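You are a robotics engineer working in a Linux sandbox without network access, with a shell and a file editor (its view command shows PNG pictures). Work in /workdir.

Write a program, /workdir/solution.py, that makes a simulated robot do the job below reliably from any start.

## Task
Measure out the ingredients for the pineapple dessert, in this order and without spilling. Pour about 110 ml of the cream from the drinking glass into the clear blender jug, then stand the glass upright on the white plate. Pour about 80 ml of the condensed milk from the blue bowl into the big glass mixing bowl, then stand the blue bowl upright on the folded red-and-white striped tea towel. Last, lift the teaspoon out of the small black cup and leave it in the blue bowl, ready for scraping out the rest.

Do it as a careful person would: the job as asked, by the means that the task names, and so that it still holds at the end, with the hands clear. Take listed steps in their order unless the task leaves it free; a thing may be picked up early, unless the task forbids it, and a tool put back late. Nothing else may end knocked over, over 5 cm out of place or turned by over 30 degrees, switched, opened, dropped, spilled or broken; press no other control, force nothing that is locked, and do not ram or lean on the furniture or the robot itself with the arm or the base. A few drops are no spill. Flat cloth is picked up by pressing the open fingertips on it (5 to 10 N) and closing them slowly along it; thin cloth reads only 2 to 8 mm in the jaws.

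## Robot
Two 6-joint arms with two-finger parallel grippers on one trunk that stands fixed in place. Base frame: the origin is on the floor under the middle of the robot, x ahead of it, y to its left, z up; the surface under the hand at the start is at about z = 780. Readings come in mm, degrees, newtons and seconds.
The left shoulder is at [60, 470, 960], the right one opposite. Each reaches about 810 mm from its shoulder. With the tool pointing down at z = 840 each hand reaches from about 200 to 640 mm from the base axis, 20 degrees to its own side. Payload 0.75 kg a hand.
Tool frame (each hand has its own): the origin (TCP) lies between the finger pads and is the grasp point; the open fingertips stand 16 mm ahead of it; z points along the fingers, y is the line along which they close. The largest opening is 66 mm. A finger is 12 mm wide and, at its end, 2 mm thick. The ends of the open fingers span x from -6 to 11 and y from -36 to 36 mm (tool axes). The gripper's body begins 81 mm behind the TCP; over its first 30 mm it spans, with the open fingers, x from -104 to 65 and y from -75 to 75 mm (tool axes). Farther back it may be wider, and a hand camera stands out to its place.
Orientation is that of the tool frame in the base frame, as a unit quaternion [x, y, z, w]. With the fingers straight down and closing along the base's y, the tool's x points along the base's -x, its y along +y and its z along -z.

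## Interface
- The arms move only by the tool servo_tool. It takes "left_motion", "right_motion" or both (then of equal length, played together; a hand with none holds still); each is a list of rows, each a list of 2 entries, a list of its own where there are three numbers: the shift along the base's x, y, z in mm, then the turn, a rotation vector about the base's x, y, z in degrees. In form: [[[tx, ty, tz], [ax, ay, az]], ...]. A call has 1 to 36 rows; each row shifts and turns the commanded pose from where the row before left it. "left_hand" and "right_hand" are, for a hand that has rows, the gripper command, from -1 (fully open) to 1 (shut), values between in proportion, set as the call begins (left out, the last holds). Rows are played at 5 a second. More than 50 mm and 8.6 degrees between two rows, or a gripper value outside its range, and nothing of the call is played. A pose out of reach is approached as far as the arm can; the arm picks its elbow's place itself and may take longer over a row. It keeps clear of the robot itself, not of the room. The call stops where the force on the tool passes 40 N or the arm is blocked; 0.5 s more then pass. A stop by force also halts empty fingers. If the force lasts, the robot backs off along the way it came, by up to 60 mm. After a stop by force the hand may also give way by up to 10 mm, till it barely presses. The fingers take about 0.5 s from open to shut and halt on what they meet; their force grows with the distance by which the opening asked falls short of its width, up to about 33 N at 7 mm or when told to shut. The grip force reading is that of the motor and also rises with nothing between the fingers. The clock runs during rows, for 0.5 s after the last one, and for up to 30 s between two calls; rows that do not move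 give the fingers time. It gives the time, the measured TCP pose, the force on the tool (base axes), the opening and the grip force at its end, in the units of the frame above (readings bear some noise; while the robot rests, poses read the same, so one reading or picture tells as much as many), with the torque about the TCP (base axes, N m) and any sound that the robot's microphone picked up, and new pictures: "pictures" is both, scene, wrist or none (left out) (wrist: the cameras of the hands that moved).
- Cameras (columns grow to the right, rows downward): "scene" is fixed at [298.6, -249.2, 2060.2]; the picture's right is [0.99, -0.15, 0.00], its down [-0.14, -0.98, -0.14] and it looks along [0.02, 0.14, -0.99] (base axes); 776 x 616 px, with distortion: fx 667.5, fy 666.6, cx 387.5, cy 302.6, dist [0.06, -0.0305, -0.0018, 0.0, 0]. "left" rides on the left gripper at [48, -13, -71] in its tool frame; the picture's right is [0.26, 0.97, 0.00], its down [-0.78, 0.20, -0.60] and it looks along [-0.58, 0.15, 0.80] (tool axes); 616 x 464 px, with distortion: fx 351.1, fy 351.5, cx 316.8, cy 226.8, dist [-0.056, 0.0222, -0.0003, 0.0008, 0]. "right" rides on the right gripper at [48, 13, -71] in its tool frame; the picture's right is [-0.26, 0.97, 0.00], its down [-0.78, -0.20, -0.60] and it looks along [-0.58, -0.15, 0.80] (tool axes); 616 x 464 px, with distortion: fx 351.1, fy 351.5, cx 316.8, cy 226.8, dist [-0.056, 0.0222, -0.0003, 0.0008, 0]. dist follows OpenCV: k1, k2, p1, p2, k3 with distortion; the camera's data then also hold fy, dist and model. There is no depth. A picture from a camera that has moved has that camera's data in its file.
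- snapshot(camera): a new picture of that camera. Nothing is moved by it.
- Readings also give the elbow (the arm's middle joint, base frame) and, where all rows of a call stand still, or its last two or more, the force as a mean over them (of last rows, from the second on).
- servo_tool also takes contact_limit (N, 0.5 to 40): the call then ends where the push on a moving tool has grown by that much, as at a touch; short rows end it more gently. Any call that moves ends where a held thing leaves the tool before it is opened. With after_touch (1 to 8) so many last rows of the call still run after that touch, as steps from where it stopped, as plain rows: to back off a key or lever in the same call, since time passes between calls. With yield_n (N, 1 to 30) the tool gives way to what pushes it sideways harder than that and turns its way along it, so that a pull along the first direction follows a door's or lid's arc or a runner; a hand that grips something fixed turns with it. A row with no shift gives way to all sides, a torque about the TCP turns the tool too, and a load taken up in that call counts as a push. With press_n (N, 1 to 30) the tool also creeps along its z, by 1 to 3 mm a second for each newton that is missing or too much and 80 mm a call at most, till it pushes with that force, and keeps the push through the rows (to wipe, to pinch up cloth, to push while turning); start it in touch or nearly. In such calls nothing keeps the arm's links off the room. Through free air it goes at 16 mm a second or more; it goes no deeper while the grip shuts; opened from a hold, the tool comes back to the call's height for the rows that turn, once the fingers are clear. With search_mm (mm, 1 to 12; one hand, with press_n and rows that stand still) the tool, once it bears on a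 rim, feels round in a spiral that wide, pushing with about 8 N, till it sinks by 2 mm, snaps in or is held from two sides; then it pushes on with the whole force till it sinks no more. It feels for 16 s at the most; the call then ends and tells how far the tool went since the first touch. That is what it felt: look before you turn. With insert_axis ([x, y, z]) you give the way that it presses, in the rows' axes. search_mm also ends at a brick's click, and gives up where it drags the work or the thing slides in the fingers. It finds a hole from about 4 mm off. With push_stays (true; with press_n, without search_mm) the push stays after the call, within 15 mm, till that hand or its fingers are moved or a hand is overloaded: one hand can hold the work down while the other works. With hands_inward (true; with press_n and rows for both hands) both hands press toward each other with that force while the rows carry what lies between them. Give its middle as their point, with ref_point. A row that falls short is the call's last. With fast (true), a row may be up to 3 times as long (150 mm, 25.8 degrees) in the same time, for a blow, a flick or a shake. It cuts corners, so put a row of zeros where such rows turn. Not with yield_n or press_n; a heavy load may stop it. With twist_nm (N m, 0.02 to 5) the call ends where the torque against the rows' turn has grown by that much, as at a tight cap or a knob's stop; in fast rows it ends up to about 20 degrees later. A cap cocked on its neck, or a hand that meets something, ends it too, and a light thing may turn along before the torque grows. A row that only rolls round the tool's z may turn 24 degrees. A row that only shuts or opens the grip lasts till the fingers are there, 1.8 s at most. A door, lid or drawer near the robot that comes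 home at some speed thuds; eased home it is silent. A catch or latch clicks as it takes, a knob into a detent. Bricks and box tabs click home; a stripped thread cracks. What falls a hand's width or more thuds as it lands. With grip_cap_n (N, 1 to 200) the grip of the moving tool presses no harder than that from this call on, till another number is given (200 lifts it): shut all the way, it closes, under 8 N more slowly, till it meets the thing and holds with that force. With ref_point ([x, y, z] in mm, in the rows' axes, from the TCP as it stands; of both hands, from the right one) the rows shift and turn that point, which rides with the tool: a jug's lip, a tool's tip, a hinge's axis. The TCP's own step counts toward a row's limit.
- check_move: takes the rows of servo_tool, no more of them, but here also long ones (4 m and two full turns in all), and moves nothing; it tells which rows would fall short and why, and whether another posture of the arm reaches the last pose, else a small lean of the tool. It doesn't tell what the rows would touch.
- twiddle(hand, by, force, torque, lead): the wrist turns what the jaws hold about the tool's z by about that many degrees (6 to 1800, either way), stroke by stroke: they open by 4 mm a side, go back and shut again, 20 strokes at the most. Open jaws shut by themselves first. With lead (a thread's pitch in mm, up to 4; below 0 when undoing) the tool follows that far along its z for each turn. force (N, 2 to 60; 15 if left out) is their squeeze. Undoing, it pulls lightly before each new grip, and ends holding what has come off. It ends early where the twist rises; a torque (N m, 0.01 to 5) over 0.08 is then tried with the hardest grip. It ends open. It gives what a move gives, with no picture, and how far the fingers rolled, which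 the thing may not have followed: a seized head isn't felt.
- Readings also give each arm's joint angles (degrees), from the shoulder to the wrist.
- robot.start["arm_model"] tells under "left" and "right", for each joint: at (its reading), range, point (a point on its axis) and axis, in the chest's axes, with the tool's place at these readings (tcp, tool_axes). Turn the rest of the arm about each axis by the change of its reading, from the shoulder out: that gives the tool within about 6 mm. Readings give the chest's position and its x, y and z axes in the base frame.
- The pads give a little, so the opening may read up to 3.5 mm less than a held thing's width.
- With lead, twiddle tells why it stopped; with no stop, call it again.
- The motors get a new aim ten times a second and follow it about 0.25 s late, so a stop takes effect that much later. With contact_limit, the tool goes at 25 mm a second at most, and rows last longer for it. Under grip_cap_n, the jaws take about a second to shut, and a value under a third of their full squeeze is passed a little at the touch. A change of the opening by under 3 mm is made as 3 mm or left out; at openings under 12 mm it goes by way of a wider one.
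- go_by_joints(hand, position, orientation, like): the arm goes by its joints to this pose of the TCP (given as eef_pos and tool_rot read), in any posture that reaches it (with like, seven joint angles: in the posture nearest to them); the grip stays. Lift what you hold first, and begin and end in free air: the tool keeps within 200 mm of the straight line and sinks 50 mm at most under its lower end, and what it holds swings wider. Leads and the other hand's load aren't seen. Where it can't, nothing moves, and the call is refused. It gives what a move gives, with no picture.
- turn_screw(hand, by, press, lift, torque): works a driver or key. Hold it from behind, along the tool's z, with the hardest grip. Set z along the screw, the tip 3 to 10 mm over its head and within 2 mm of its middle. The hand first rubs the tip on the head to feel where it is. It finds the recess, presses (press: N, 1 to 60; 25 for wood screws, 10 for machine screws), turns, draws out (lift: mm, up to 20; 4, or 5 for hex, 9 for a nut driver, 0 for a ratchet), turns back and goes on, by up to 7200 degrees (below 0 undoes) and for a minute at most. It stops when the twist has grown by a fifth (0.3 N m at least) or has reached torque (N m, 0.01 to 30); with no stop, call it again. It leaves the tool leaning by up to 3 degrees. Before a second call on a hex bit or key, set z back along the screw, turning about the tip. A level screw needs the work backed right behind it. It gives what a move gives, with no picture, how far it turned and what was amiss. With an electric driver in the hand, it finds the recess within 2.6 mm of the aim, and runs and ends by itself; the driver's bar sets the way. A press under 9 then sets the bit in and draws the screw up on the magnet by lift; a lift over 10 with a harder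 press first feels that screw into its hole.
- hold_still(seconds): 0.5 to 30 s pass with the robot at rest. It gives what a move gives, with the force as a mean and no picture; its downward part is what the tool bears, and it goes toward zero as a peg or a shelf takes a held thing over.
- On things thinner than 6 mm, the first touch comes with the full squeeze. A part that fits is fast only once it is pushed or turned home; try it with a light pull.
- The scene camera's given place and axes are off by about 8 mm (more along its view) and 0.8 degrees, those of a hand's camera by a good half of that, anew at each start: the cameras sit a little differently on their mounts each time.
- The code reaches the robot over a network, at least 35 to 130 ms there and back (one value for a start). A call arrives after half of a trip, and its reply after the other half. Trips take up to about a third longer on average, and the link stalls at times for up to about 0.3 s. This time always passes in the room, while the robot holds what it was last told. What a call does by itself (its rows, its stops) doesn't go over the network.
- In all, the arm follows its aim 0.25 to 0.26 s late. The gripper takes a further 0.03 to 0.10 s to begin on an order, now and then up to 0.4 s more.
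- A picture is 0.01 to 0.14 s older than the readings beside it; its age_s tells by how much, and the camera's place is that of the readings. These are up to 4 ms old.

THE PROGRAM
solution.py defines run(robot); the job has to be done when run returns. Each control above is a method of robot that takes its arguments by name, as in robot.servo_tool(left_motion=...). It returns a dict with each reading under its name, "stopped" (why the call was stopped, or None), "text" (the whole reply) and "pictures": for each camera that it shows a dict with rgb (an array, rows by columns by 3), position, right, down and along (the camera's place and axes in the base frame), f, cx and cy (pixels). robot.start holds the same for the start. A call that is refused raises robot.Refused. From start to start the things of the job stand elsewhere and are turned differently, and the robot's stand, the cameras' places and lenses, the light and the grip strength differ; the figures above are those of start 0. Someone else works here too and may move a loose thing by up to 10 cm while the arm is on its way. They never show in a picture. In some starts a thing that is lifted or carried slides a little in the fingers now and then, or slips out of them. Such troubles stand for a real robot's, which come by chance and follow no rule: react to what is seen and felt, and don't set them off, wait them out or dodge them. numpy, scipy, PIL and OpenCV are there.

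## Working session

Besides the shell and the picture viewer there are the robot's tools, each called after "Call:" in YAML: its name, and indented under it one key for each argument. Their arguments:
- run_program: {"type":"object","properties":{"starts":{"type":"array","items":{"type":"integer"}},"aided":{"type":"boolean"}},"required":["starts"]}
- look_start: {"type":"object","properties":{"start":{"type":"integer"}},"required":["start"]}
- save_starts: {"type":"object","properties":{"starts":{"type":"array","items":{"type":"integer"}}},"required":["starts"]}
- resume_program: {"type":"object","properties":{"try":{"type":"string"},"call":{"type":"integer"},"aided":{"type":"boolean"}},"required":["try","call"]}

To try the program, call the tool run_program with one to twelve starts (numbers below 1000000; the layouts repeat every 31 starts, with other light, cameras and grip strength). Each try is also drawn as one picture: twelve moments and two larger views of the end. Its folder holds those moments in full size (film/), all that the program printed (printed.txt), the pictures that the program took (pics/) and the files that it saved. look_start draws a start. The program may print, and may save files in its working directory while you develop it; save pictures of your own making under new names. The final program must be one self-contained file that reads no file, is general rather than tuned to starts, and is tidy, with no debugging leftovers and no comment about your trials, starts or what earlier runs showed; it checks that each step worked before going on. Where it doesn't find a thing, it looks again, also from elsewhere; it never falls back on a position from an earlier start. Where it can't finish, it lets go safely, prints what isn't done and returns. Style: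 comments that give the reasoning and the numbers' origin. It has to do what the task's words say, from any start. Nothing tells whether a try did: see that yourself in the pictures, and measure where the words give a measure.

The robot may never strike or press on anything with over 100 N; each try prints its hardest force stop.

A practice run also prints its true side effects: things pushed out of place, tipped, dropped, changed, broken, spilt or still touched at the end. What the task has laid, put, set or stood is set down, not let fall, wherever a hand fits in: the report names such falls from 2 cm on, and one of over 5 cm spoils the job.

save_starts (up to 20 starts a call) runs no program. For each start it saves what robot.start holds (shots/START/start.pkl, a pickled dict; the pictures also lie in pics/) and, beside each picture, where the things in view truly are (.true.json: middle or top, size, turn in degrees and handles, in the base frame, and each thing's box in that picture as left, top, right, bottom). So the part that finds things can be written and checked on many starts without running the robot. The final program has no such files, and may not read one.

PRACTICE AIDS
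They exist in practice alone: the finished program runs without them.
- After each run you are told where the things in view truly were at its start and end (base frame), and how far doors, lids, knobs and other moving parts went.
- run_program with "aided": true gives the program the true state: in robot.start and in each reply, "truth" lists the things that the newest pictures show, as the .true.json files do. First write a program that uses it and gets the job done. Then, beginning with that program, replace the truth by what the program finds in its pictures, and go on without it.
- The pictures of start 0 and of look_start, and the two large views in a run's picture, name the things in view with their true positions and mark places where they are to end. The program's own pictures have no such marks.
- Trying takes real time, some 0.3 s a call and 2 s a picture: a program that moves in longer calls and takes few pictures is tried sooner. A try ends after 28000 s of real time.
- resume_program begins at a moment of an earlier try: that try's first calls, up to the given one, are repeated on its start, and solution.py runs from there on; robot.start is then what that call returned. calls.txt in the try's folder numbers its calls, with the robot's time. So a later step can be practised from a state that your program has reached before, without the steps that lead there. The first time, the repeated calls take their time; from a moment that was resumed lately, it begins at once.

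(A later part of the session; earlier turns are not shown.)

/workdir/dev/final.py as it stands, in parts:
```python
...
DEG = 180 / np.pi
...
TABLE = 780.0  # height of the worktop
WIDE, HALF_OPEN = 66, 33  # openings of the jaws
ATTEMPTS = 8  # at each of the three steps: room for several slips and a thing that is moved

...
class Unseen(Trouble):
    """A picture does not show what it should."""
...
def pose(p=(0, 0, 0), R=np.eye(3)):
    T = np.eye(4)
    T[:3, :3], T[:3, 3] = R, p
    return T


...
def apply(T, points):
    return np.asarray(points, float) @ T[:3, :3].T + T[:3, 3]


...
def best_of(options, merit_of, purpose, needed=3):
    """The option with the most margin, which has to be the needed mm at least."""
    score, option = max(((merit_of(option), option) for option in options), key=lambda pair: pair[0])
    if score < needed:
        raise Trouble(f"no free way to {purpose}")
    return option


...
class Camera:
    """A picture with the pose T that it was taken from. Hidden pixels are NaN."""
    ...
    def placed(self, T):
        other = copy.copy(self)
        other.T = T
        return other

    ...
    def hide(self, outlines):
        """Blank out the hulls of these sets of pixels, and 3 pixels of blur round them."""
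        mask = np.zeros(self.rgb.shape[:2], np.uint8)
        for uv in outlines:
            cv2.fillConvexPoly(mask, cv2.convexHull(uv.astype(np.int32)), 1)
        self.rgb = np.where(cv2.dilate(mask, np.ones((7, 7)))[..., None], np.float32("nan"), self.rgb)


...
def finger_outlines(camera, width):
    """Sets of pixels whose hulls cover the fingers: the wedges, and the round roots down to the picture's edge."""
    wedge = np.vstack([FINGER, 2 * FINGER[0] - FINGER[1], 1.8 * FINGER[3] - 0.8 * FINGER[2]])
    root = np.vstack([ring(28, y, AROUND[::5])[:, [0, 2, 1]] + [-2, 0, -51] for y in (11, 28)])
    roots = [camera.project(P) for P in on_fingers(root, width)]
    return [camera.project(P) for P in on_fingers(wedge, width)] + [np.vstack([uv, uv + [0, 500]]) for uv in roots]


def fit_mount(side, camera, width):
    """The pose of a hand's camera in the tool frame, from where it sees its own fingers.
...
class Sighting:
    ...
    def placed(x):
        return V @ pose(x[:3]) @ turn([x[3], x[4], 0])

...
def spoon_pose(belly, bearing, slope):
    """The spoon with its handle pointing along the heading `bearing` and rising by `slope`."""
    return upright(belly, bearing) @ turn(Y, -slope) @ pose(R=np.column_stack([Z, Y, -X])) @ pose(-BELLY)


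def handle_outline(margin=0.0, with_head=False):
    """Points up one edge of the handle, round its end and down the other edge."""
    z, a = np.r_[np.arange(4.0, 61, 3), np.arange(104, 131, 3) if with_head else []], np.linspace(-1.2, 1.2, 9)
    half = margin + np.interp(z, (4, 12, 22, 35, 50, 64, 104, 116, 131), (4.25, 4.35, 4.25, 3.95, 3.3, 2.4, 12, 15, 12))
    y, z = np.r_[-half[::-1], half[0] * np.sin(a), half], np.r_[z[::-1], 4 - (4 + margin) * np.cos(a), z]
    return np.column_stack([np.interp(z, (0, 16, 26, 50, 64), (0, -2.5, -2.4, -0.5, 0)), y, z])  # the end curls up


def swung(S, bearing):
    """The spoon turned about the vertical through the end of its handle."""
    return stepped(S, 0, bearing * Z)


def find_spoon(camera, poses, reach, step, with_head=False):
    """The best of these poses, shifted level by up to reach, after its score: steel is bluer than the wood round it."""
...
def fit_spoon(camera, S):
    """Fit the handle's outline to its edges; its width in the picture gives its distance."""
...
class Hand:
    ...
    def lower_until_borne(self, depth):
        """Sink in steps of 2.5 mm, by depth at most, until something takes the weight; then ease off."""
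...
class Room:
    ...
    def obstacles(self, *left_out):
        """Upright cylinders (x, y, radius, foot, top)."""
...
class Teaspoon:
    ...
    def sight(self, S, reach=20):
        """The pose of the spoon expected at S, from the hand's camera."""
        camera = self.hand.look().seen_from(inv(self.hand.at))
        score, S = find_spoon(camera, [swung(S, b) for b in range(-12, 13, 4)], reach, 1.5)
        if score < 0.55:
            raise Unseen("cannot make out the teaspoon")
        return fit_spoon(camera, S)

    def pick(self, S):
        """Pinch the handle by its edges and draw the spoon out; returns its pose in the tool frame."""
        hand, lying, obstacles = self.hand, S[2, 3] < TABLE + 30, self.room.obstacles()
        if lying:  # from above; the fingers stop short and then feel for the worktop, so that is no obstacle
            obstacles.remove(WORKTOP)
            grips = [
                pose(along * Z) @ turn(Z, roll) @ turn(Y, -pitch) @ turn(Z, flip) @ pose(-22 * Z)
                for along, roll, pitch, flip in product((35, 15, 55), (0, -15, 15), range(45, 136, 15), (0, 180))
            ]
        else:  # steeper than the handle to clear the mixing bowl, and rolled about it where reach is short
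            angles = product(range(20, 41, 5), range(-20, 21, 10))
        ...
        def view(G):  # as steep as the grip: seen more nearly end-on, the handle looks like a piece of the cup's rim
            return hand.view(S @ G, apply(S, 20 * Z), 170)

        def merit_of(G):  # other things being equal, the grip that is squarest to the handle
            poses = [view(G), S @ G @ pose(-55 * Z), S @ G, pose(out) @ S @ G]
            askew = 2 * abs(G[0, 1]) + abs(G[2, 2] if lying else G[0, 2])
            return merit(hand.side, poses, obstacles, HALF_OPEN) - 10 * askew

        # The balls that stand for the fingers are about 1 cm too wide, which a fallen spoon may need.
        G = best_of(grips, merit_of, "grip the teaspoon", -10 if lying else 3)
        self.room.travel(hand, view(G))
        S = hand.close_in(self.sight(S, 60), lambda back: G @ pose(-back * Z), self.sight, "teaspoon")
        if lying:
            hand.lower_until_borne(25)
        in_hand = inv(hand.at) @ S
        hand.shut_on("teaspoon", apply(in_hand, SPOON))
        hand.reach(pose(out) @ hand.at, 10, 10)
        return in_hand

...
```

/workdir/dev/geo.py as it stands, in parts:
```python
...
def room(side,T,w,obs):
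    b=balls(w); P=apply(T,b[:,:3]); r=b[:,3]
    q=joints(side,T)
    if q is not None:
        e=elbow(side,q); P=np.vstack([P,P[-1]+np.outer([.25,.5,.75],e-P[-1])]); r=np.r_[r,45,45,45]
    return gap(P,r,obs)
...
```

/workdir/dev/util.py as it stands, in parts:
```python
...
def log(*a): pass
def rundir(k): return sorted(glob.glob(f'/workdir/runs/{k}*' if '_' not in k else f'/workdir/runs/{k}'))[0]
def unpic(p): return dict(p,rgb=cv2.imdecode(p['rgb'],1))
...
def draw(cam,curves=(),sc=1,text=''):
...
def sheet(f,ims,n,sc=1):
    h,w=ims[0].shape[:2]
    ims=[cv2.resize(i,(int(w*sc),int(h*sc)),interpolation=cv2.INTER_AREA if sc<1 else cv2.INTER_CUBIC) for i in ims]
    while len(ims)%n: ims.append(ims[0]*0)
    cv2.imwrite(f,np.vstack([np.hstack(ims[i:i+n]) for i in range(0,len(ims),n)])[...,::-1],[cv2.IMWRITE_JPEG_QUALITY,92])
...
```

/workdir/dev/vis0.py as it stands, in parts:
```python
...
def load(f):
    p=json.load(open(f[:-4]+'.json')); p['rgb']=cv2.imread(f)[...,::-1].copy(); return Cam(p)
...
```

```bash
cd /workdir/dev; cp final.py ../solution.py; cat > t63.py <<'E'
from util import *
import util
k=sys.argv[1]
LOG,NOTES=pickle.load(open(rundir(k)+'/log.pkl','rb'))
L0,_=pickle.load(open(rundir(sys.argv[2])+'/log.pkl','rb')); st=L0[0]['reply']; M=fit_mount('left',Camera(unpic(st['pictures']['left'])),st['left_width'])
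ims=[];last=None; D=[]
for i,e in enumerate(LOG):
    r=e['reply']
    if 'time_s' in r: last=r
    if r.get('stopped'): print(i+1,r['stopped'],r['left_eef_pos'],r['left_ft_force'])
    sp=[n for n in NOTES if n[0]==i+1 and n[1]=='spoon']
    if sp and 'left' in r['pictures'] and len(ims)<6:
        T=pose(last['left_eef_pos'],Rotation.from_quat(last['left_tool_rot']).as_matrix())
        c=Camera(unpic(r['pictures']['left'])).placed(T@M); c.hide(finger_outlines(c.placed(M),last['left_width']))
        sc,p,ax=sp[0][2]; b=np.arctan2(ax[1],ax[0])*DEG; S=spoon_pose(np.zeros(3),b,-4); S[:3,3]=p
        sc,S=find_spoon(c,[swung(S,b) for b in range(-12,13,4)],30,1.5); F=fit_spoon(c,S)
        print(i+1,'tcp',T[:3,3],'S',S[:3,3],'F',F[:3,3],'dist %.0f'%norm(apply(F,30*Z)-c.T[:3,3]))
        ims.append(draw(c,[apply(F,handle_outline())],1,'#%d'%(i+1)))
sheet('s.jpg',ims,3)
E
python3 t63.py 035_start114 032_start114
```

```text
25 tcp [539.7 126.6 864.1] S [548.6  76.  782.6] F [552.9  71.  771.2] dist 184
28 tcp [549.1 119.7 849.8] S [551.1  70.6 772.9] F [553.3  68.1 766.4] dist 172
30 stopped in row 3 (left hand): the force on the tool passed its limit at 40 N (the readings are from after the stop); the commanded pose is now the measured one [560.3, 113.6, 845.7] [11.1, -11.8, 4.5]
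45 tcp [545.1 135.2 873.3] S [551.6  76.  782.6] F [553.3  69.9 772. ] dist 190
48 tcp [553.2 137.8 849.4] S [561.9 103.4 773.8] F [560.5  93.8 765.4] dist 165
50 tcp [560.  134.  818.6] S [565.9 105.8 765.5] F [565.7 101.5 759.6] dist 138
52 tcp [569.5 139.1 801.4] S [568.6  94.4 748.2] F [569.3  91.7 737. ] dist 149
```

View /workdir/dev/s.jpg

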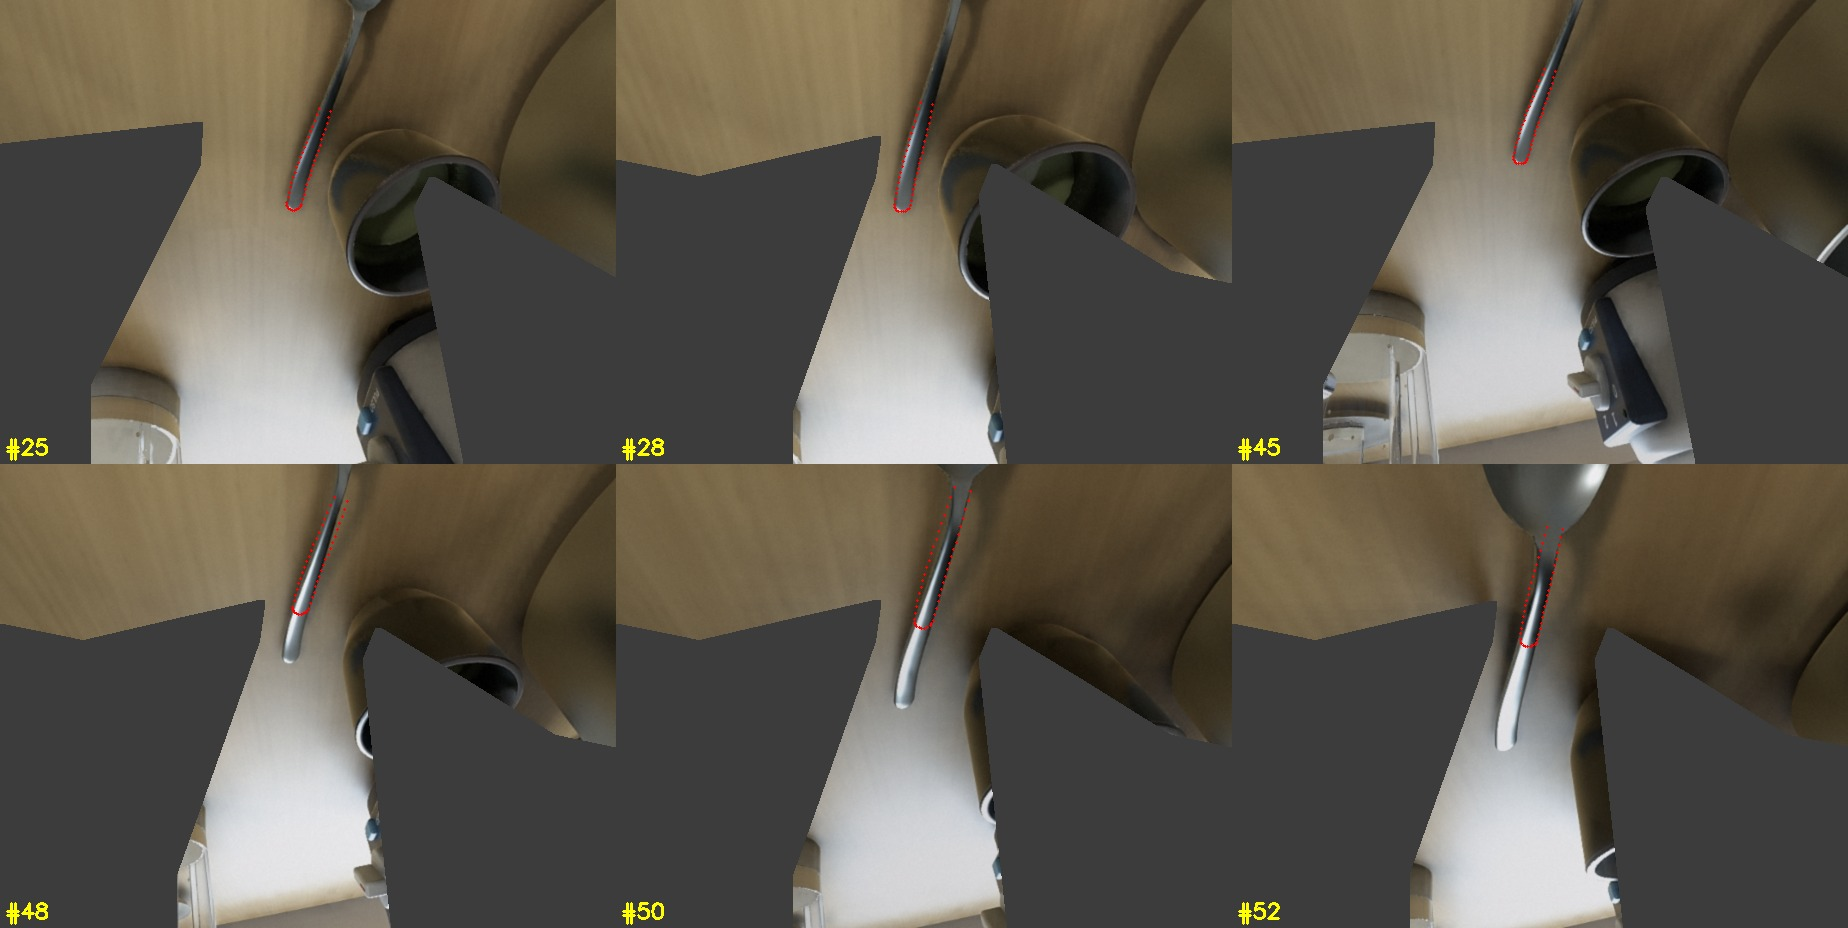

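```bash
cd /workdir/dev; cat > e6.py <<'E'
s=open('final.py').read()
def rep(a,b):
    global s
    assert s.count(a)==1,(a,s.count(a)); s=s.replace(a,b)
rep('''        score, S = find_spoon(camera, [swung(S, b) for b in range(-12, 13, 4)], reach, 1.5)
        if score < 0.55:
            raise Unseen("cannot make out the teaspoon")
        return fit_spoon(camera, S)
''','''        score, seen = find_spoon(camera, [swung(S, b) for b in range(-12, 13, 4)], reach, 1.5)
        if score < 0.55:
            raise Unseen("cannot make out the teaspoon")
        if not is_lying(S):
            return fit_spoon(camera, seen)
        # On the worktop its height is known. Glare there can hide the handle's end, so it may move little lengthwise.
        along = apply(inv(seen), S[:3, 3])[2]
        return seen @ pose((along - np.clip(along, -reach / 4, reach / 4)) * Z)
''')
rep("self.hand, S[2, 3] < TABLE + 30, self.room.obstacles()","self.hand, is_lying(S), self.room.obstacles()")
rep('''def handle_outline(''','''def is_lying(S):
    return S[2, 3] < TABLE + 30


def handle_outline(''')
rep("hand.lower_until_borne(25)","hand.lower_until_borne(35)")
rep('''        # The balls that stand for the fingers are about 1 cm too wide, which a fallen spoon may need.
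        G = best_of(grips, merit_of, "grip the teaspoon", -10 if lying else 3)
''','''        # The balls that stand for the fingers are about 1 cm too wide; a fallen spoon may have half of that.
        G = best_of(grips, merit_of, "grip the teaspoon", -5 if lying else 3)
''')
open('final.py','w').write(s)
E
python3 e6.py; awk 'length>120' final.py; sed -i 's/-5 if lying/-10 if lying/' final.py; python3 mk_spoon.py 032_start114 dropped "[575,190]" 0 "[288,91,0]"; sed -i 's/-10 if lying/-5 if lying/' final.py; sed -i 's/^ATTEMPTS = 8/ATTEMPTS = 5/' ../solution.py
```

```text
(no output)
```

Call:
resume_program:
  try: "032_start114"
  call: 267

```text
start 114: the program ran to its end; ended at 1032 s after 165 calls; force stops 0; side effects: none; picture: runs/036_start114/film.png
truly, at the start (base frame, mm): drinking glass middle [587.0, -301.0, 826.0], turned 136.0 degrees; blender jug middle [430.0, -60.0, 891.0], turned -90.0 degrees; side plate middle [311.0, -364.0, 790.0], turned 99.0 degrees; blue bowl middle [460.0, 110.0, 811.0], turned -90.0 degrees; glass mixing bowl middle [460.0, 310.0, 830.0], turned -90.0 degrees; folded tea towel middle [290.0, 100.0, 788.0], turned -90.0 degrees; teaspoon middle [592.0, 124.0, 834.0], turned -75.0 degrees; filler cap middle [320.0, 700.0, 801.0], turned -90.0 degrees; blender lid middle [320.0, 700.0, 792.0], turned -90.0 degrees
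truly, at the end (base frame, mm): drinking glass middle [314.0, -371.0, 832.0], turned 167.0 degrees; blender jug middle [430.0, -60.0, 891.0], turned -90.0 degrees; side plate middle [311.0, -364.0, 790.0], turned 99.0 degrees; blue bowl middle [288.0, 91.0, 827.0], turned -110.0 degrees; glass mixing bowl middle [444.0, 325.0, 830.0], turned -89.0 degrees; folded tea towel middle [290.0, 100.0, 788.0], turned -90.0 degrees; teaspoon middle [553.0, 195.0, 787.0], turned 84.0 degrees; small black cup middle [599.0, 94.0, 808.0], turned -89.0 degrees; blender speed dial middle [607.0, -91.0, 857.0], turned to 0.0 degrees (shut 0.0, open 135.0); pineapple piece middle [699.0, 163.0, 814.0], turned 79.0 degrees; pineapple piece middle [710.0, 143.0, 815.0], turned 48.0 degrees; pineapple piece middle [705.0, 151.0, 797.0], turned 75.0 degrees; pineapple piece middle [708.0, 151.0, 806.0], turned 66.0 degrees; pineapple piece middle [702.0, 173.0, 806.0], turned 51.0 degrees; pineapple piece middle [717.0, 168.0, 814.0], turned 66.0 degrees; pineapple piece middle [709.0, 188.0, 814.0], turned 32.0 degrees
truly, parts that move: blender speed dial turns from 0 (shut) to 135 (open) degrees: 0 at the start, 0 to 0 on the way, 0 at the end; pulse button slides from 0 (shut) to 3 (open) mm: -0 at the start, -0 to -0 on the way, -0 at the end
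 the blue bowl 23.87 -60
#73 standing p [-43.2  -0.  154.9] ax [ 30.6  20.5 -43.9] lev 0.00 up [ 30.6  20.5 -43.9] share 1.00 0.00 516.35
#76 spot black cup [603.6 100.9 836. ] 0.85 survey
#77 spot saucepan [758.4 132.4 878. ] 0.55 find
#77 spot mixing bowl [445.1 334.4 881. ] 0.35 find
#77 spot mixing bowl [444.1 331.9 881. ] 1.00 find
#77 spot blender jug [ 433.4  -74.7 1001. ] 0.75 find
#78 spoon 0.22 [550.2 146.3 881. ] [-31.6  30.5  36.8]
#78 spoon 0.99 [507.4  46.3 782.6] [-32.8 -46.8  -4. ]
#78 best grip the teaspoon 1.42 
#81 spoon 1.00 [501.4  43.3 782.6] [-36.  -44.4  -4. ]
#83 spoon 1.00 [501.4  43.3 782.6] [-36.  -44.4  -4. ]
#86 spoon 1.00 [501.4  46.3 782.6] [-39.  -41.8  -4. ]
#88 spoon 1.00 [501.4  41.8 782.6] [-36.  -44.4  -4. ]
#93 spoon 1.00 [501.4  44.8 782.6] [-39.  -41.8  -4. ]
#98 spoon 1.00 [501.4  41.8 782.6] [-36.  -44.4  -4. ]
Trying again: the fingers missed the teaspoon.
#117 best grip the blue bowl 24.18 -60
#120 standing p [-41.6  -0.1 154.7] ax [ 30.4  20.6 -44. ] lev 0.00 up [ 30.4  20.6 -44. ] share 1.00 0.00 516.35
#123 spot black cup [603.8 100.5 836. ] 0.87 survey
#124 spot saucepan [758.4 132.1 878. ] 0.55 find
#124 spot mixing bowl [446.1 333.9 881. ] 0.38 find
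#124 spot mixing bowl [444.3 332.  881. ] 1.00 find
#124 spot blender jug [ 432.8  -74.  1001. ] 0.78 find
#125 spoon 0.18 [527.5 144.  881. ] [-38.8  20.6  36.8]
#125 spoon 0.97 [514.3  43.6 782.6] [-24.2 -51.8  -4. ]
#125 best grip the teaspoon 1.27 
#128 spoon 1.00 [506.8  40.6 782.6] [-27.7 -50.   -4. ]
#132 spoon 1.00 [508.3  42.1 782.6] [-27.7 -50.   -4. ]
#135 spoon 1.00 [506.8  40.6 782.6] [-27.7 -50.   -4. ]
#137 spoon 1.00 [508.3  40.6 782.6] [-27.7 -50.   -4. ]
Trying again: the fingers missed the teaspoon.
#152 best grip the blue bowl 24.07 -60
#155 standing p [-42.6   1.3 153.9] ax [ 30.5  20.4 -44. ] lev 0.00 up [ 30.5  20.4 -44. ] share 1.00 0.00 516.35
#158 spot black cup [603.7 100.7 836. ] 0.89 survey
#159 spot saucepan [758.4 131.7 878. ] 0.55 find
#159 spot mixing bowl [446.3 334.  881. ] 0.35 find
#159 spot mixing bowl [443.7 331.9 881. ] 1.00 find
#159 spot blender jug [ 433.4  -74.7 1001. ] 0.76 find
#160 spoon 0.14 [674.7 161.9 881. ] [33.6 28.2 36.8]
#160 spoon 0.89 [527.3  49.7 782.6] [ -5.  -56.9  -4. ]
#160 best grip the teaspoon -0.28 
#163 spoon 1.00 [515.3  39.2 782.6] [-12.9 -55.7  -4. ]
#166 spoon 0.03 [504.8  42.2 782.6] [ -1.  -57.1  -4. ]
Trying again: cannot make out the teaspoon.
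Stopped too many attempts with the teaspoon
```

```bash
cd /workdir; ls; ls dev | head -100; wc -l dev/final.py; ls runs | tail -20
```

```text
dev
pics
runs
shots
solution.py
start0
a.txt
b.txt
base0.py
base1.py
bowl1.py
br.sh
build.sh
build2.sh
c1.jpg
c2.jpg
c3.jpg
cal.py
cal2.py
cams.py
crop.jpg
crop.py
dn.py
e1.py
e2.py
e3.py
e4.py
e5.py
e6.py
ed1.py
ed2.py
ed3.py
ed4.py
ed5.py
eye.py
f2.py
feas.py
feas2.py
feas3.py
feas4.py
feas5.py
feas6.py
fin
final.py
fing.py
geo.py
held_bowl.pkl
held_bowl.py
held_glass.pkl
held_glass.py
hooks.py
hs.py
hv.py
hz.py
ids.sh
kin.py
lay.py
m0.jpg
m12.jpg
m24.jpg
mk_spoon.py
mkp.py
mont.py
mt.py
mt2.py
mt3.py
mt4.py
mt5.py
old
p1.py
prof.py
pv.py
r0.txt
r_1_0.txt
r_1_4.txt
r_2_4.txt
r_3_5.txt
reg.pkl
reg.py
reg.txt
reg2.py
reg_old.txt
replay.py
rv.py
s.jpg
s2.jpg
s3.jpg
sc1.pkl
sc1.py
sc2.py
sc3.py
sc4.py
sheet.py
simview.py
sl.py
sp2.py
sp3.py
sp4.py
spsh.pkl
src
stages.pkl
sv.py
t1.py
t10.py
t11.py
t12.py
1705 dev/final.py
031_start90
031_start91
031_start94
031_start96
032_start105
032_start109
032_start110
032_start111
032_start112
032_start113
032_start114
032_start115
032_start116
032_start117
032_start118
032_start85
033_start114
034_start114
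035_start114
036_start114
```

```bash
cd /workdir; sed -n 1,420p dev/final.py
```

```text
"""Pours the cream and the condensed milk, stands both vessels in their places and lays the teaspoon in the blue bowl.

The fixed camera finds the things. The joints are soft and the readings off by a centimetre or two, so a hand's own
camera then guides its fingers. An amount is poured in stages and measured by the level of what stays in the vessel.

Units are mm, degrees, newtons, seconds and ml. A pose is a 4 x 4 matrix, in the base frame unless said otherwise.
The robot's measures come from its description and its arm_model. The things' sizes, heights and colours are measured
on the things themselves; where they stand is always taken from the pictures.
"""

import copy
from contextlib import suppress
from dataclasses import dataclass
from itertools import product

import cv2
import numpy as np
from numpy.linalg import inv, norm
from scipy import ndimage
from scipy.spatial.transform import Rotation

X, Y, Z = np.eye(3)
DEG = 180 / np.pi
AROUND = np.arange(120) * 2 * np.pi / 120  # angles round a circle, in radians
TABLE = 780.0  # height of the worktop
WIDE, HALF_OPEN = 66, 33  # openings of the jaws
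ATTEMPTS = 8  # at each of the three steps: room for several slips and a thing that is moved


class Trouble(Exception):
    """A step did not work out."""


class Dropped(Trouble):
    """What the hand held has left the fingers."""


class Unseen(Trouble):
    """A picture does not show what it should."""


# ---------------------------------------------------------------------------------------------------------------------
# Poses
# ---------------------------------------------------------------------------------------------------------------------


def pose(p=(0, 0, 0), R=np.eye(3)):
    T = np.eye(4)
    T[:3, :3], T[:3, 3] = R, p
    return T


def turn(axis, degrees=1.0):
    """A turn about a unit axis or, without degrees, by a rotation vector."""
    return pose(R=cv2.Rodrigues(np.multiply(axis, degrees / DEG))[0])


def apply(T, points):
    return np.asarray(points, float) @ T[:3, :3].T + T[:3, 3]


def unit(v):
    return v / max(norm(v), 1e-9)


def angle(a, b):
    return np.arctan2(norm(np.cross(a, b)), np.dot(a, b)) * DEG


def turn_onto(a, b):
    """The least turn that takes direction a to direction b."""
    return turn(unit(np.cross(a, b)), angle(a, b))


def heading(degrees):
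    return turn(Z, degrees)[:3, 0]


def raised(T, height):
    return pose(height * Z) @ T


def upright(place, yaw):
    return pose(place) @ turn(Z, yaw)


def yaw_of(T):
    return np.arctan2(T[1, 0], T[0, 0]) * DEG


def step_between(A, B):
    """Shift and rotation vector from pose A to pose B, as a row of servo_tool gives them."""
    return B[:3, 3] - A[:3, 3], Rotation.from_matrix((B @ inv(A))[:3, :3]).as_rotvec(degrees=True)


def stepped(T, shift, rotation):
    return pose(T[:3, 3] + shift, (turn(rotation) @ T)[:3, :3])


def eased(n):
    """n fractions up to 1 that begin and end slowly; the largest step is pi / 2 times the mean one."""
    return (1 - np.cos(np.arange(1, n + 1) * np.pi / n)) / 2


def line(A, B, pace):
    """Poses from A to B; at most pace mm and pace / 5 degrees from one to the next."""
    shift, rotation = step_between(A, B)
    n = int(np.pi / 2 * max(norm(shift), 5 * norm(rotation)) / pace) + 1
    return [stepped(A, shift * s, rotation * s) for s in eased(n)]


def ring(radius, z=0.0, a=AROUND):
    return np.stack(np.broadcast_arrays(radius * np.cos(a), radius * np.sin(a), z), -1)


# ---------------------------------------------------------------------------------------------------------------------
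# The arms' reach and bulk. The robot keeps clear of itself but not of the room, so ways are checked here.
# ---------------------------------------------------------------------------------------------------------------------

SHOULDERS = {"left": np.array([60, 470, 960]), "right": np.array([60, -470, 960])}
# The upper arm runs 300 mm along and 60 mm across, which gives its length and its crank. WRIST is from wrist to TCP.
UPPER, CRANK, FORE, WRIST = 305.9, 11.31, 300.0, 200.0
# The joints' ranges, narrowed at elbow and wrist: stretched straight, these could flip to another posture.
JOINT_LOW = np.array([-175, -104, 33, -175, 15, -175])
JOINT_HIGH = np.array([175, 70, 178, 175, 126, 175])


def joints(side, T):
    """The six joint angles that put the tool at T, with the elbow up."""
    wrist = T[:3, 3] - WRIST * T[:3, 2] - SHOULDERS[side]
    d = np.clip(norm(wrist), 50, UPPER + FORE - 0.01)
    base, rise = np.arctan2([wrist[1], wrist[2]], [wrist[0], norm(wrist[:2])]) * DEG
    a, b = (
        np.arccos((near**2 + d**2 - far**2) / (2 * near * d)) * DEG  # the triangle's angles at shoulder and wrist
        for near, far in ((UPPER, FORE), (FORE, UPPER))
    )
    x, y, z = ((turn(Z, base) @ turn(Y, b - rise))[:3, :3].T @ T[:3, :3]).T  # the tool's axes in the forearm's
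    last_three = np.array([np.arctan2(z[1], -z[2]), np.arccos(np.clip(z[0], -1, 1)), np.arctan2(y[0], -x[0])]) * DEG
    return np.r_[base, 90 - rise - a - CRANK, a + b + CRANK, last_three]


def elbow_at(side, q):
    return SHOULDERS[side] + UPPER * (turn(Z, q[0]) @ turn(Y, q[1] + CRANK))[:3, 2]


def tool_at(side, q):
    forearm = turn(Z, q[0]) @ turn(Y, q[1] + q[2] - 90)
    z, y, x = (forearm @ turn(X, q[3]) @ turn(Y, q[4]) @ turn(X, q[5]))[:3, :3].T
    return pose(elbow_at(side, q) + FORE * forearm[:3, 0] + WRIST * z, np.column_stack([-x, y, z]))


def swing(side, A, B):
    """Poses from A to B with all joints turning evenly, by 6 degrees in all and about 25 mm a step."""
    a, b = joints(side, A), joints(side, B)
    n = int(max(np.abs(b - a).sum() / 6, norm(B[:3, 3] - A[:3, 3]) / 25)) + 1
    return [tool_at(side, a + (b - a) * (i + 1) / n) for i in range(n)]


def hand_balls(width):
    """Balls (x, y, z, radius) in the tool frame that cover the gripper as its description gives it."""
    finger = ((2, 10, 7), (7, -12, 14), (16, -45, 26))  # y from the pad, z, radius
    fingers = [(0, s * (width / 2 + y), z, r) for s in (1, -1) for y, z, r in finger]
    rail = [(0, y, -103, 30) for y in (-52, -25, 0, 25, 52)]
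    body = [(-48, 0, -108, 30), (-82, 0, -108, 30), (48, 0, -88, 22), (0, 0, -150, 40), (0, 0, -200, 42)]
    return np.array(fingers + rail + body)


def clearance(side, poses, obstacles, width, load=None):
    """The least gap between hand, forearm or load and the obstacles, which are upright cylinders."""
    balls = hand_balls(width)
    if load is not None:
        balls = np.vstack([balls, np.column_stack([load, np.zeros(len(load))])])
    forearms = [np.linspace(apply(T, -WRIST * Z), elbow_at(side, joints(side, T)), 4)[1:] for T in poses]
    points = np.vstack([apply(T, balls[:, :3]) for T in poses] + forearms)
    radii = np.r_[np.tile(balls[:, 3], len(poses)), [45] * 3 * len(poses)]  # the links are up to 90 mm thick
    x, y, radius, foot, top = np.array(obstacles, float).T[..., None]
    beside = np.maximum(np.hypot(points[:, 0] - x, points[:, 1] - y) - radius, 0)
    above = np.maximum(np.maximum(points[:, 2] - top, foot - points[:, 2]), 0)
    return (np.hypot(beside, above) - radii).min()


def joint_room(side, poses):
    """The least distance of any joint from its limits; negative if the wrist would flip between two poses."""
    q = np.array([joints(side, T) for T in poses])
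    if np.abs(np.diff(q, axis=0)).max(initial=0) > 150:
        return -100
    return np.minimum(q - JOINT_LOW, JOINT_HIGH - q).min()


def merit(side, poses, obstacles, width, load=None):
    """The margin of these poses in mm: the tighter of clearance and joint room counts, and the other breaks ties.

    40 mm is twice the readings' error, so more than that gains nothing.
    """
    clear, room = clearance(side, poses, obstacles, width, load), joint_room(side, poses)
    return min(clear, 1.5 * room, 40) + 0.1 * min(clear, 45) + 0.1 * min(room, 35)


def best_of(options, merit_of, purpose, needed=3):
    """The option with the most margin, which has to be the needed mm at least."""
    score, option = max(((merit_of(option), option) for option in options), key=lambda pair: pair[0])
    if score < needed:
        raise Trouble(f"no free way to {purpose}")
    return option


# ---------------------------------------------------------------------------------------------------------------------
# Pictures
# ---------------------------------------------------------------------------------------------------------------------


class Camera:
    """A picture with the pose T that it was taken from. Hidden pixels are NaN."""

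    def __init__(self, picture):
        self.rgb = picture["rgb"].astype(np.float32)
        axes = np.column_stack([picture[k] for k in ("right", "down", "along")])
        self.T = pose(picture["position"], Rotation.from_matrix(axes).as_matrix())
        self.f = np.array([picture["f"], picture.get("fy", picture["f"])])
        self.centre = np.array([picture["cx"], picture["cy"]])
        self.dist = picture.get("dist", np.zeros(5))

    def placed(self, T):
        other = copy.copy(self)
        other.T = T
        return other

    def seen_from(self, frame):
        """The same camera, for points that are given in this frame."""
        return self.placed(inv(frame) @ self.T)

    def project(self, points):
        """The pixels of these points, by OpenCV's lens model."""
        c = (points - self.T[:3, 3]) @ self.T[:3, :3]
        x, y = (np.clip(c[..., i] / np.maximum(c[..., 2], 1), -2, 2) for i in (0, 1))
        k1, k2, p1, p2, k3 = self.dist
        r2 = x * x + y * y
        g = 1 + r2 * (k1 + r2 * (k2 + r2 * k3))
        u = x * g + 2 * p1 * x * y + p2 * (r2 + 2 * x * x)
        v = y * g + 2 * p2 * x * y + p1 * (r2 + 2 * y * y)
        return np.stack([u, v], -1) * self.f + self.centre

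    def across(self, points, ahead):
        """The pixels of a curve's points and its normals there; ahead are points a little farther along it."""
        uv = self.project(points)
        d = self.project(ahead) - uv
        return uv, np.stack([d[..., 1], -d[..., 0]], -1) / (norm(d, axis=-1, keepdims=True) + 1e-9)

    def colours(self, uv):
        return cv2.remap(self.rgb, uv.astype(np.float32), None, cv2.INTER_LINEAR, borderValue=(np.nan,) * 3)

    def shades(self, points):
        """Lightness, blueness and redness at these points, indexed by LIGHT, BLUE and RED.

        They are logarithms, so that exposure and colour cast cancel in a difference; the 8 damps the grain in black.
        """
        rgb = self.colours(self.project(points))
        r, g, b = np.moveaxis(np.log(rgb + 8), -1, 0)
        return np.log(rgb.mean(-1) + 8), b - r, r - g

    def hide(self, outlines):
        """Blank out the hulls of these sets of pixels, and 3 pixels of blur round them."""
        mask = np.zeros(self.rgb.shape[:2], np.uint8)
        for uv in outlines:
            cv2.fillConvexPoly(mask, cv2.convexHull(uv.astype(np.int32)), 1)
        self.rgb = np.where(cv2.dilate(mask, np.ones((7, 7)))[..., None], np.float32("nan"), self.rgb)


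LIGHT, BLUE, RED = range(3)


def find_edges(camera, uv, normals, span, mix):
    """The strongest edge within span pixels along each normal, and its strength in grey levels a pixel.

    An edge is a fall in this mix of red, green and blue or, without a mix, any change of colour.
    """
    t = np.arange(-span - 3, span + 3.1, 0.25)
    profile = camera.colours(uv[:, None] + normals[:, None] * t[:, None])
    slope = 4 * ndimage.gaussian_filter1d(profile, 4, axis=1, order=1, truncate=2.5)  # 4 samples to the pixel
    response = np.nan_to_num(norm(slope, axis=2) if mix is None else -slope @ mix, nan=-1e3)
    near = np.flatnonzero(np.abs(t) <= span)
    best = near[response[:, near].argmax(1)]
    a, b, c = (response[np.arange(len(uv)), best + k] for k in (-1, 0, 1))
    peak = (b > a) & (b >= c) & (np.minimum(a, c) > -1e3)
    at = t[best] + peak * 0.125 * (a - c) / np.minimum(a - 2 * b + c, -1e-6)  # top of the parabola through the three
    return uv + normals * at[:, None], peak * b


def solve(misfit, x, outlier, rounds=4):
    """Gauss-Newton steps from x; errors larger than outlier count less and less."""
    for _ in range(rounds):
        errors = misfit(x)
        J = np.column_stack([(misfit(x + d) - errors) / 0.01 for d in 0.01 * np.eye(len(x))])
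        weighted = J.T / (1 + (errors / outlier) ** 2)
        x = x - np.linalg.solve(weighted @ J, weighted @ errors)
    return x


# The corners of a finger's outline as the hand's camera sees it, in the tool's axes with y counted from the pad.
FINGER = np.array([[14.0, 12.5, -11.6], [8.6, 0.2, 15.8], [-1.4, -0.2, 14.9], [-14.6, 3.4, -21.6]])


def on_fingers(points, width):
    """These points on each of the two fingers, running the same way round both."""
    return [((points + [0, width / 2, 0]) * [1, s, 1])[::s] for s in (1, -1)]


def finger_outlines(camera, width):
    """Sets of pixels whose hulls cover the fingers: the wedges, and the round roots down to the picture's edge."""
    wedge = np.vstack([FINGER, 2 * FINGER[0] - FINGER[1], 1.8 * FINGER[3] - 0.8 * FINGER[2]])
    root = np.vstack([ring(28, y, AROUND[::5])[:, [0, 2, 1]] + [-2, 0, -51] for y in (11, 28)])
    roots = [camera.project(P) for P in on_fingers(root, width)]
    return [camera.project(P) for P in on_fingers(wedge, width)] + [np.vstack([uv, uv + [0, 500]]) for uv in roots]


def fit_mount(side, camera, width):
    """The pose of a hand's camera in the tool frame, from where it sees its own fingers.

    It sits some mm off the place that the description gives, which matters when the fingers go astride a wall.
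    """
    s = 1 if side == "right" else -1
    axes = [[-0.256 * s, -0.7757, -0.577], [0.9667, -0.2053 * s, -0.1526 * s], [0, -0.5967, 0.8024]]
    nominal = pose((48, 12.7 * s, -71.5), Rotation.from_matrix(axes).as_matrix())
    edges = [(a, b, n) for c in on_fingers(FINGER, width) for a, b, n in zip(c, c[1:], (14, 4, 14))]
    points = np.vstack([np.linspace(a, b, n + 2)[1:-1] for a, b, n in edges])
    ahead = points + np.vstack([np.tile((b - a) / 100, (n, 1)) for a, b, n in edges])

    def mounted(x):
        return camera.placed(pose(x[:3]) @ nominal @ turn(x[3:]))

    def misfit(x):  # in units of the likely errors: 0.3 pixels for an edge, 5 mm and 0.4 degrees for the mount
        return np.r_[((mounted(x).project(points) - found) * weights).sum(1) / 0.3, x[:3] / 5, x[3:] / 0.4]

    # First try all shifts up to 14 mm. The fingers are black or, facing a window, blue-grey: red less 0.7 blue is
    # near 0 for both, and higher for the wood behind them.
    shifts = np.mgrid[-14:15, -14:15, -14:15].reshape(3, -1).T
    uv, normals = camera.placed(nominal).across(points - shifts[:, None], ahead - shifts[:, None])
    outer, inner = (camera.colours(uv + offset * normals) @ (1, 0, -0.7) for offset in (-3, 3))
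    x = np.r_[shifts[np.nan_to_num(np.clip(outer - inner, -25, 25)).mean(1).argmax()], 0.0, 0, 0]
    for span in (5, 2):
        uv, normals = mounted(x).across(points, ahead)
        found, strength = find_edges(camera, uv, normals, span, np.ones(3) / 3)
        weights = normals * (strength > 2)[:, None]  # weaker edges are the picture's grain
        x = solve(misfit, x, span)
    return mounted(x).T


# ---------------------------------------------------------------------------------------------------------------------
# The things on the worktop
# ---------------------------------------------------------------------------------------------------------------------


@dataclass(eq=False)
class Thing:
    """How a thing looks from above and what room it takes. All are near enough round.

    A term (z, shade, pairs, full) of a pattern says: at z from the top, the shade is stronger at the first radius of
    each pair than at the second. A difference of full, which the thing shows even in poor light, is a whole vote.
    """

    name: str
    top: float  # its height, standing on the worktop
    pattern: list
    solids: list  # upright cylinders (radius, foot, top) that enclose it
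    in_view: float = 0.45  # the share that has to show past an arm to fix its place
    filled: list = None  # its pattern once something has been poured in, if that differs

    @property
    def radius(self):
        return max(solid[0] for solid in self.solids)


GLASS = Thing(  # a thin dark rim, and half way down a disc that is whiter and lighter than the wood
    "drinking glass", 872,
    [(0, LIGHT, ((43, 38.3), (33.5, 38.3)), 0.06), (-42, BLUE, ((27, 42),), 0.12), (-42, LIGHT, ((27, 42),), 0.15)],
    solids=[(40, TABLE, 872)],
)
JUG = Thing(  # a dark grey rim, and a floor that is less yellow than the wood, with or without cream
    "blender jug", 1001,
    [(0, LIGHT, ((80, 73.5),), 0.25), (0, BLUE, ((73.5, 80),), 0.15), (-190, BLUE, ((35, 60),), 0.15)],
    solids=[(62, TABLE, 880), (78, 880, 1001)],
)
PLATE = Thing(
    "white plate", 800,
    [(0, BLUE, ((94, 105),), 0.3), (0, LIGHT, ((94, 105),), 0.2), (0, BLUE, ((70, 110),), 0.3)],
    solids=[(100, TABLE, 800)],
)
BOWL = Thing(  # a ring that is bluer than the wood outside and the milk inside
    "blue bowl", 841,
    [(0, BLUE, ((62, 72),), 0.8), (0, BLUE, ((62, 35),), 0.8)],
    solids=[(67, TABLE, 841)],
)
MIXING_BOWL = Thing(  # it dims the wood a little, most at the rim and in a ring at the foot
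    "mixing bowl", 881,
    [(0, LIGHT, ((120, 112),), 0.08), (-98, LIGHT, ((38, 50),), 0.06), (-98, LIGHT, ((68, 56),), 0.04)],
    solids=[(95, TABLE, 830), (115, 830, 881)],
    filled=[(0, LIGHT, ((120, 112),), 0.08), (0, LIGHT, ((122, 110),), 0.05), (-90, LIGHT, ((40, 74),), 0.12)],
)
TOWEL = Thing(  # a red square of 160 mm; it has no sharp ring, so nearly all of it has to show
    "tea towel", 798,
    [(0, RED, ((radius, 122),), 0.5) for radius in (30, 55, 76)],
    solids=[(105, TABLE, 799)],
    in_view=0.9,
)
CUP = Thing(  # a dark disc
    "black cup", 836,
    [(0, LIGHT, ((41, 29),), 0.6), (0, LIGHT, ((41, 15),), 0.6), (0, RED, ((41, 25),), 0.15)],
    solids=[(35, TABLE, 836)],
)
PAN = Thing(  # a steel rim; not part of the job, but in the way behind the cup
    "saucepan", 878,
    [(0, BLUE, ((93, 102),), 0.25), (0, LIGHT, ((93, 86),), 0.2)],
    solids=[(98, TABLE, 882)],
)


def match(camera, pattern, centre, reach, in_view):
    """The place within reach of centre that fits the pattern best, and its score from -1 to 1.

    Every term votes along 40 spokes. Hidden spokes do not vote, but with less than in_view in sight the score drops.
```

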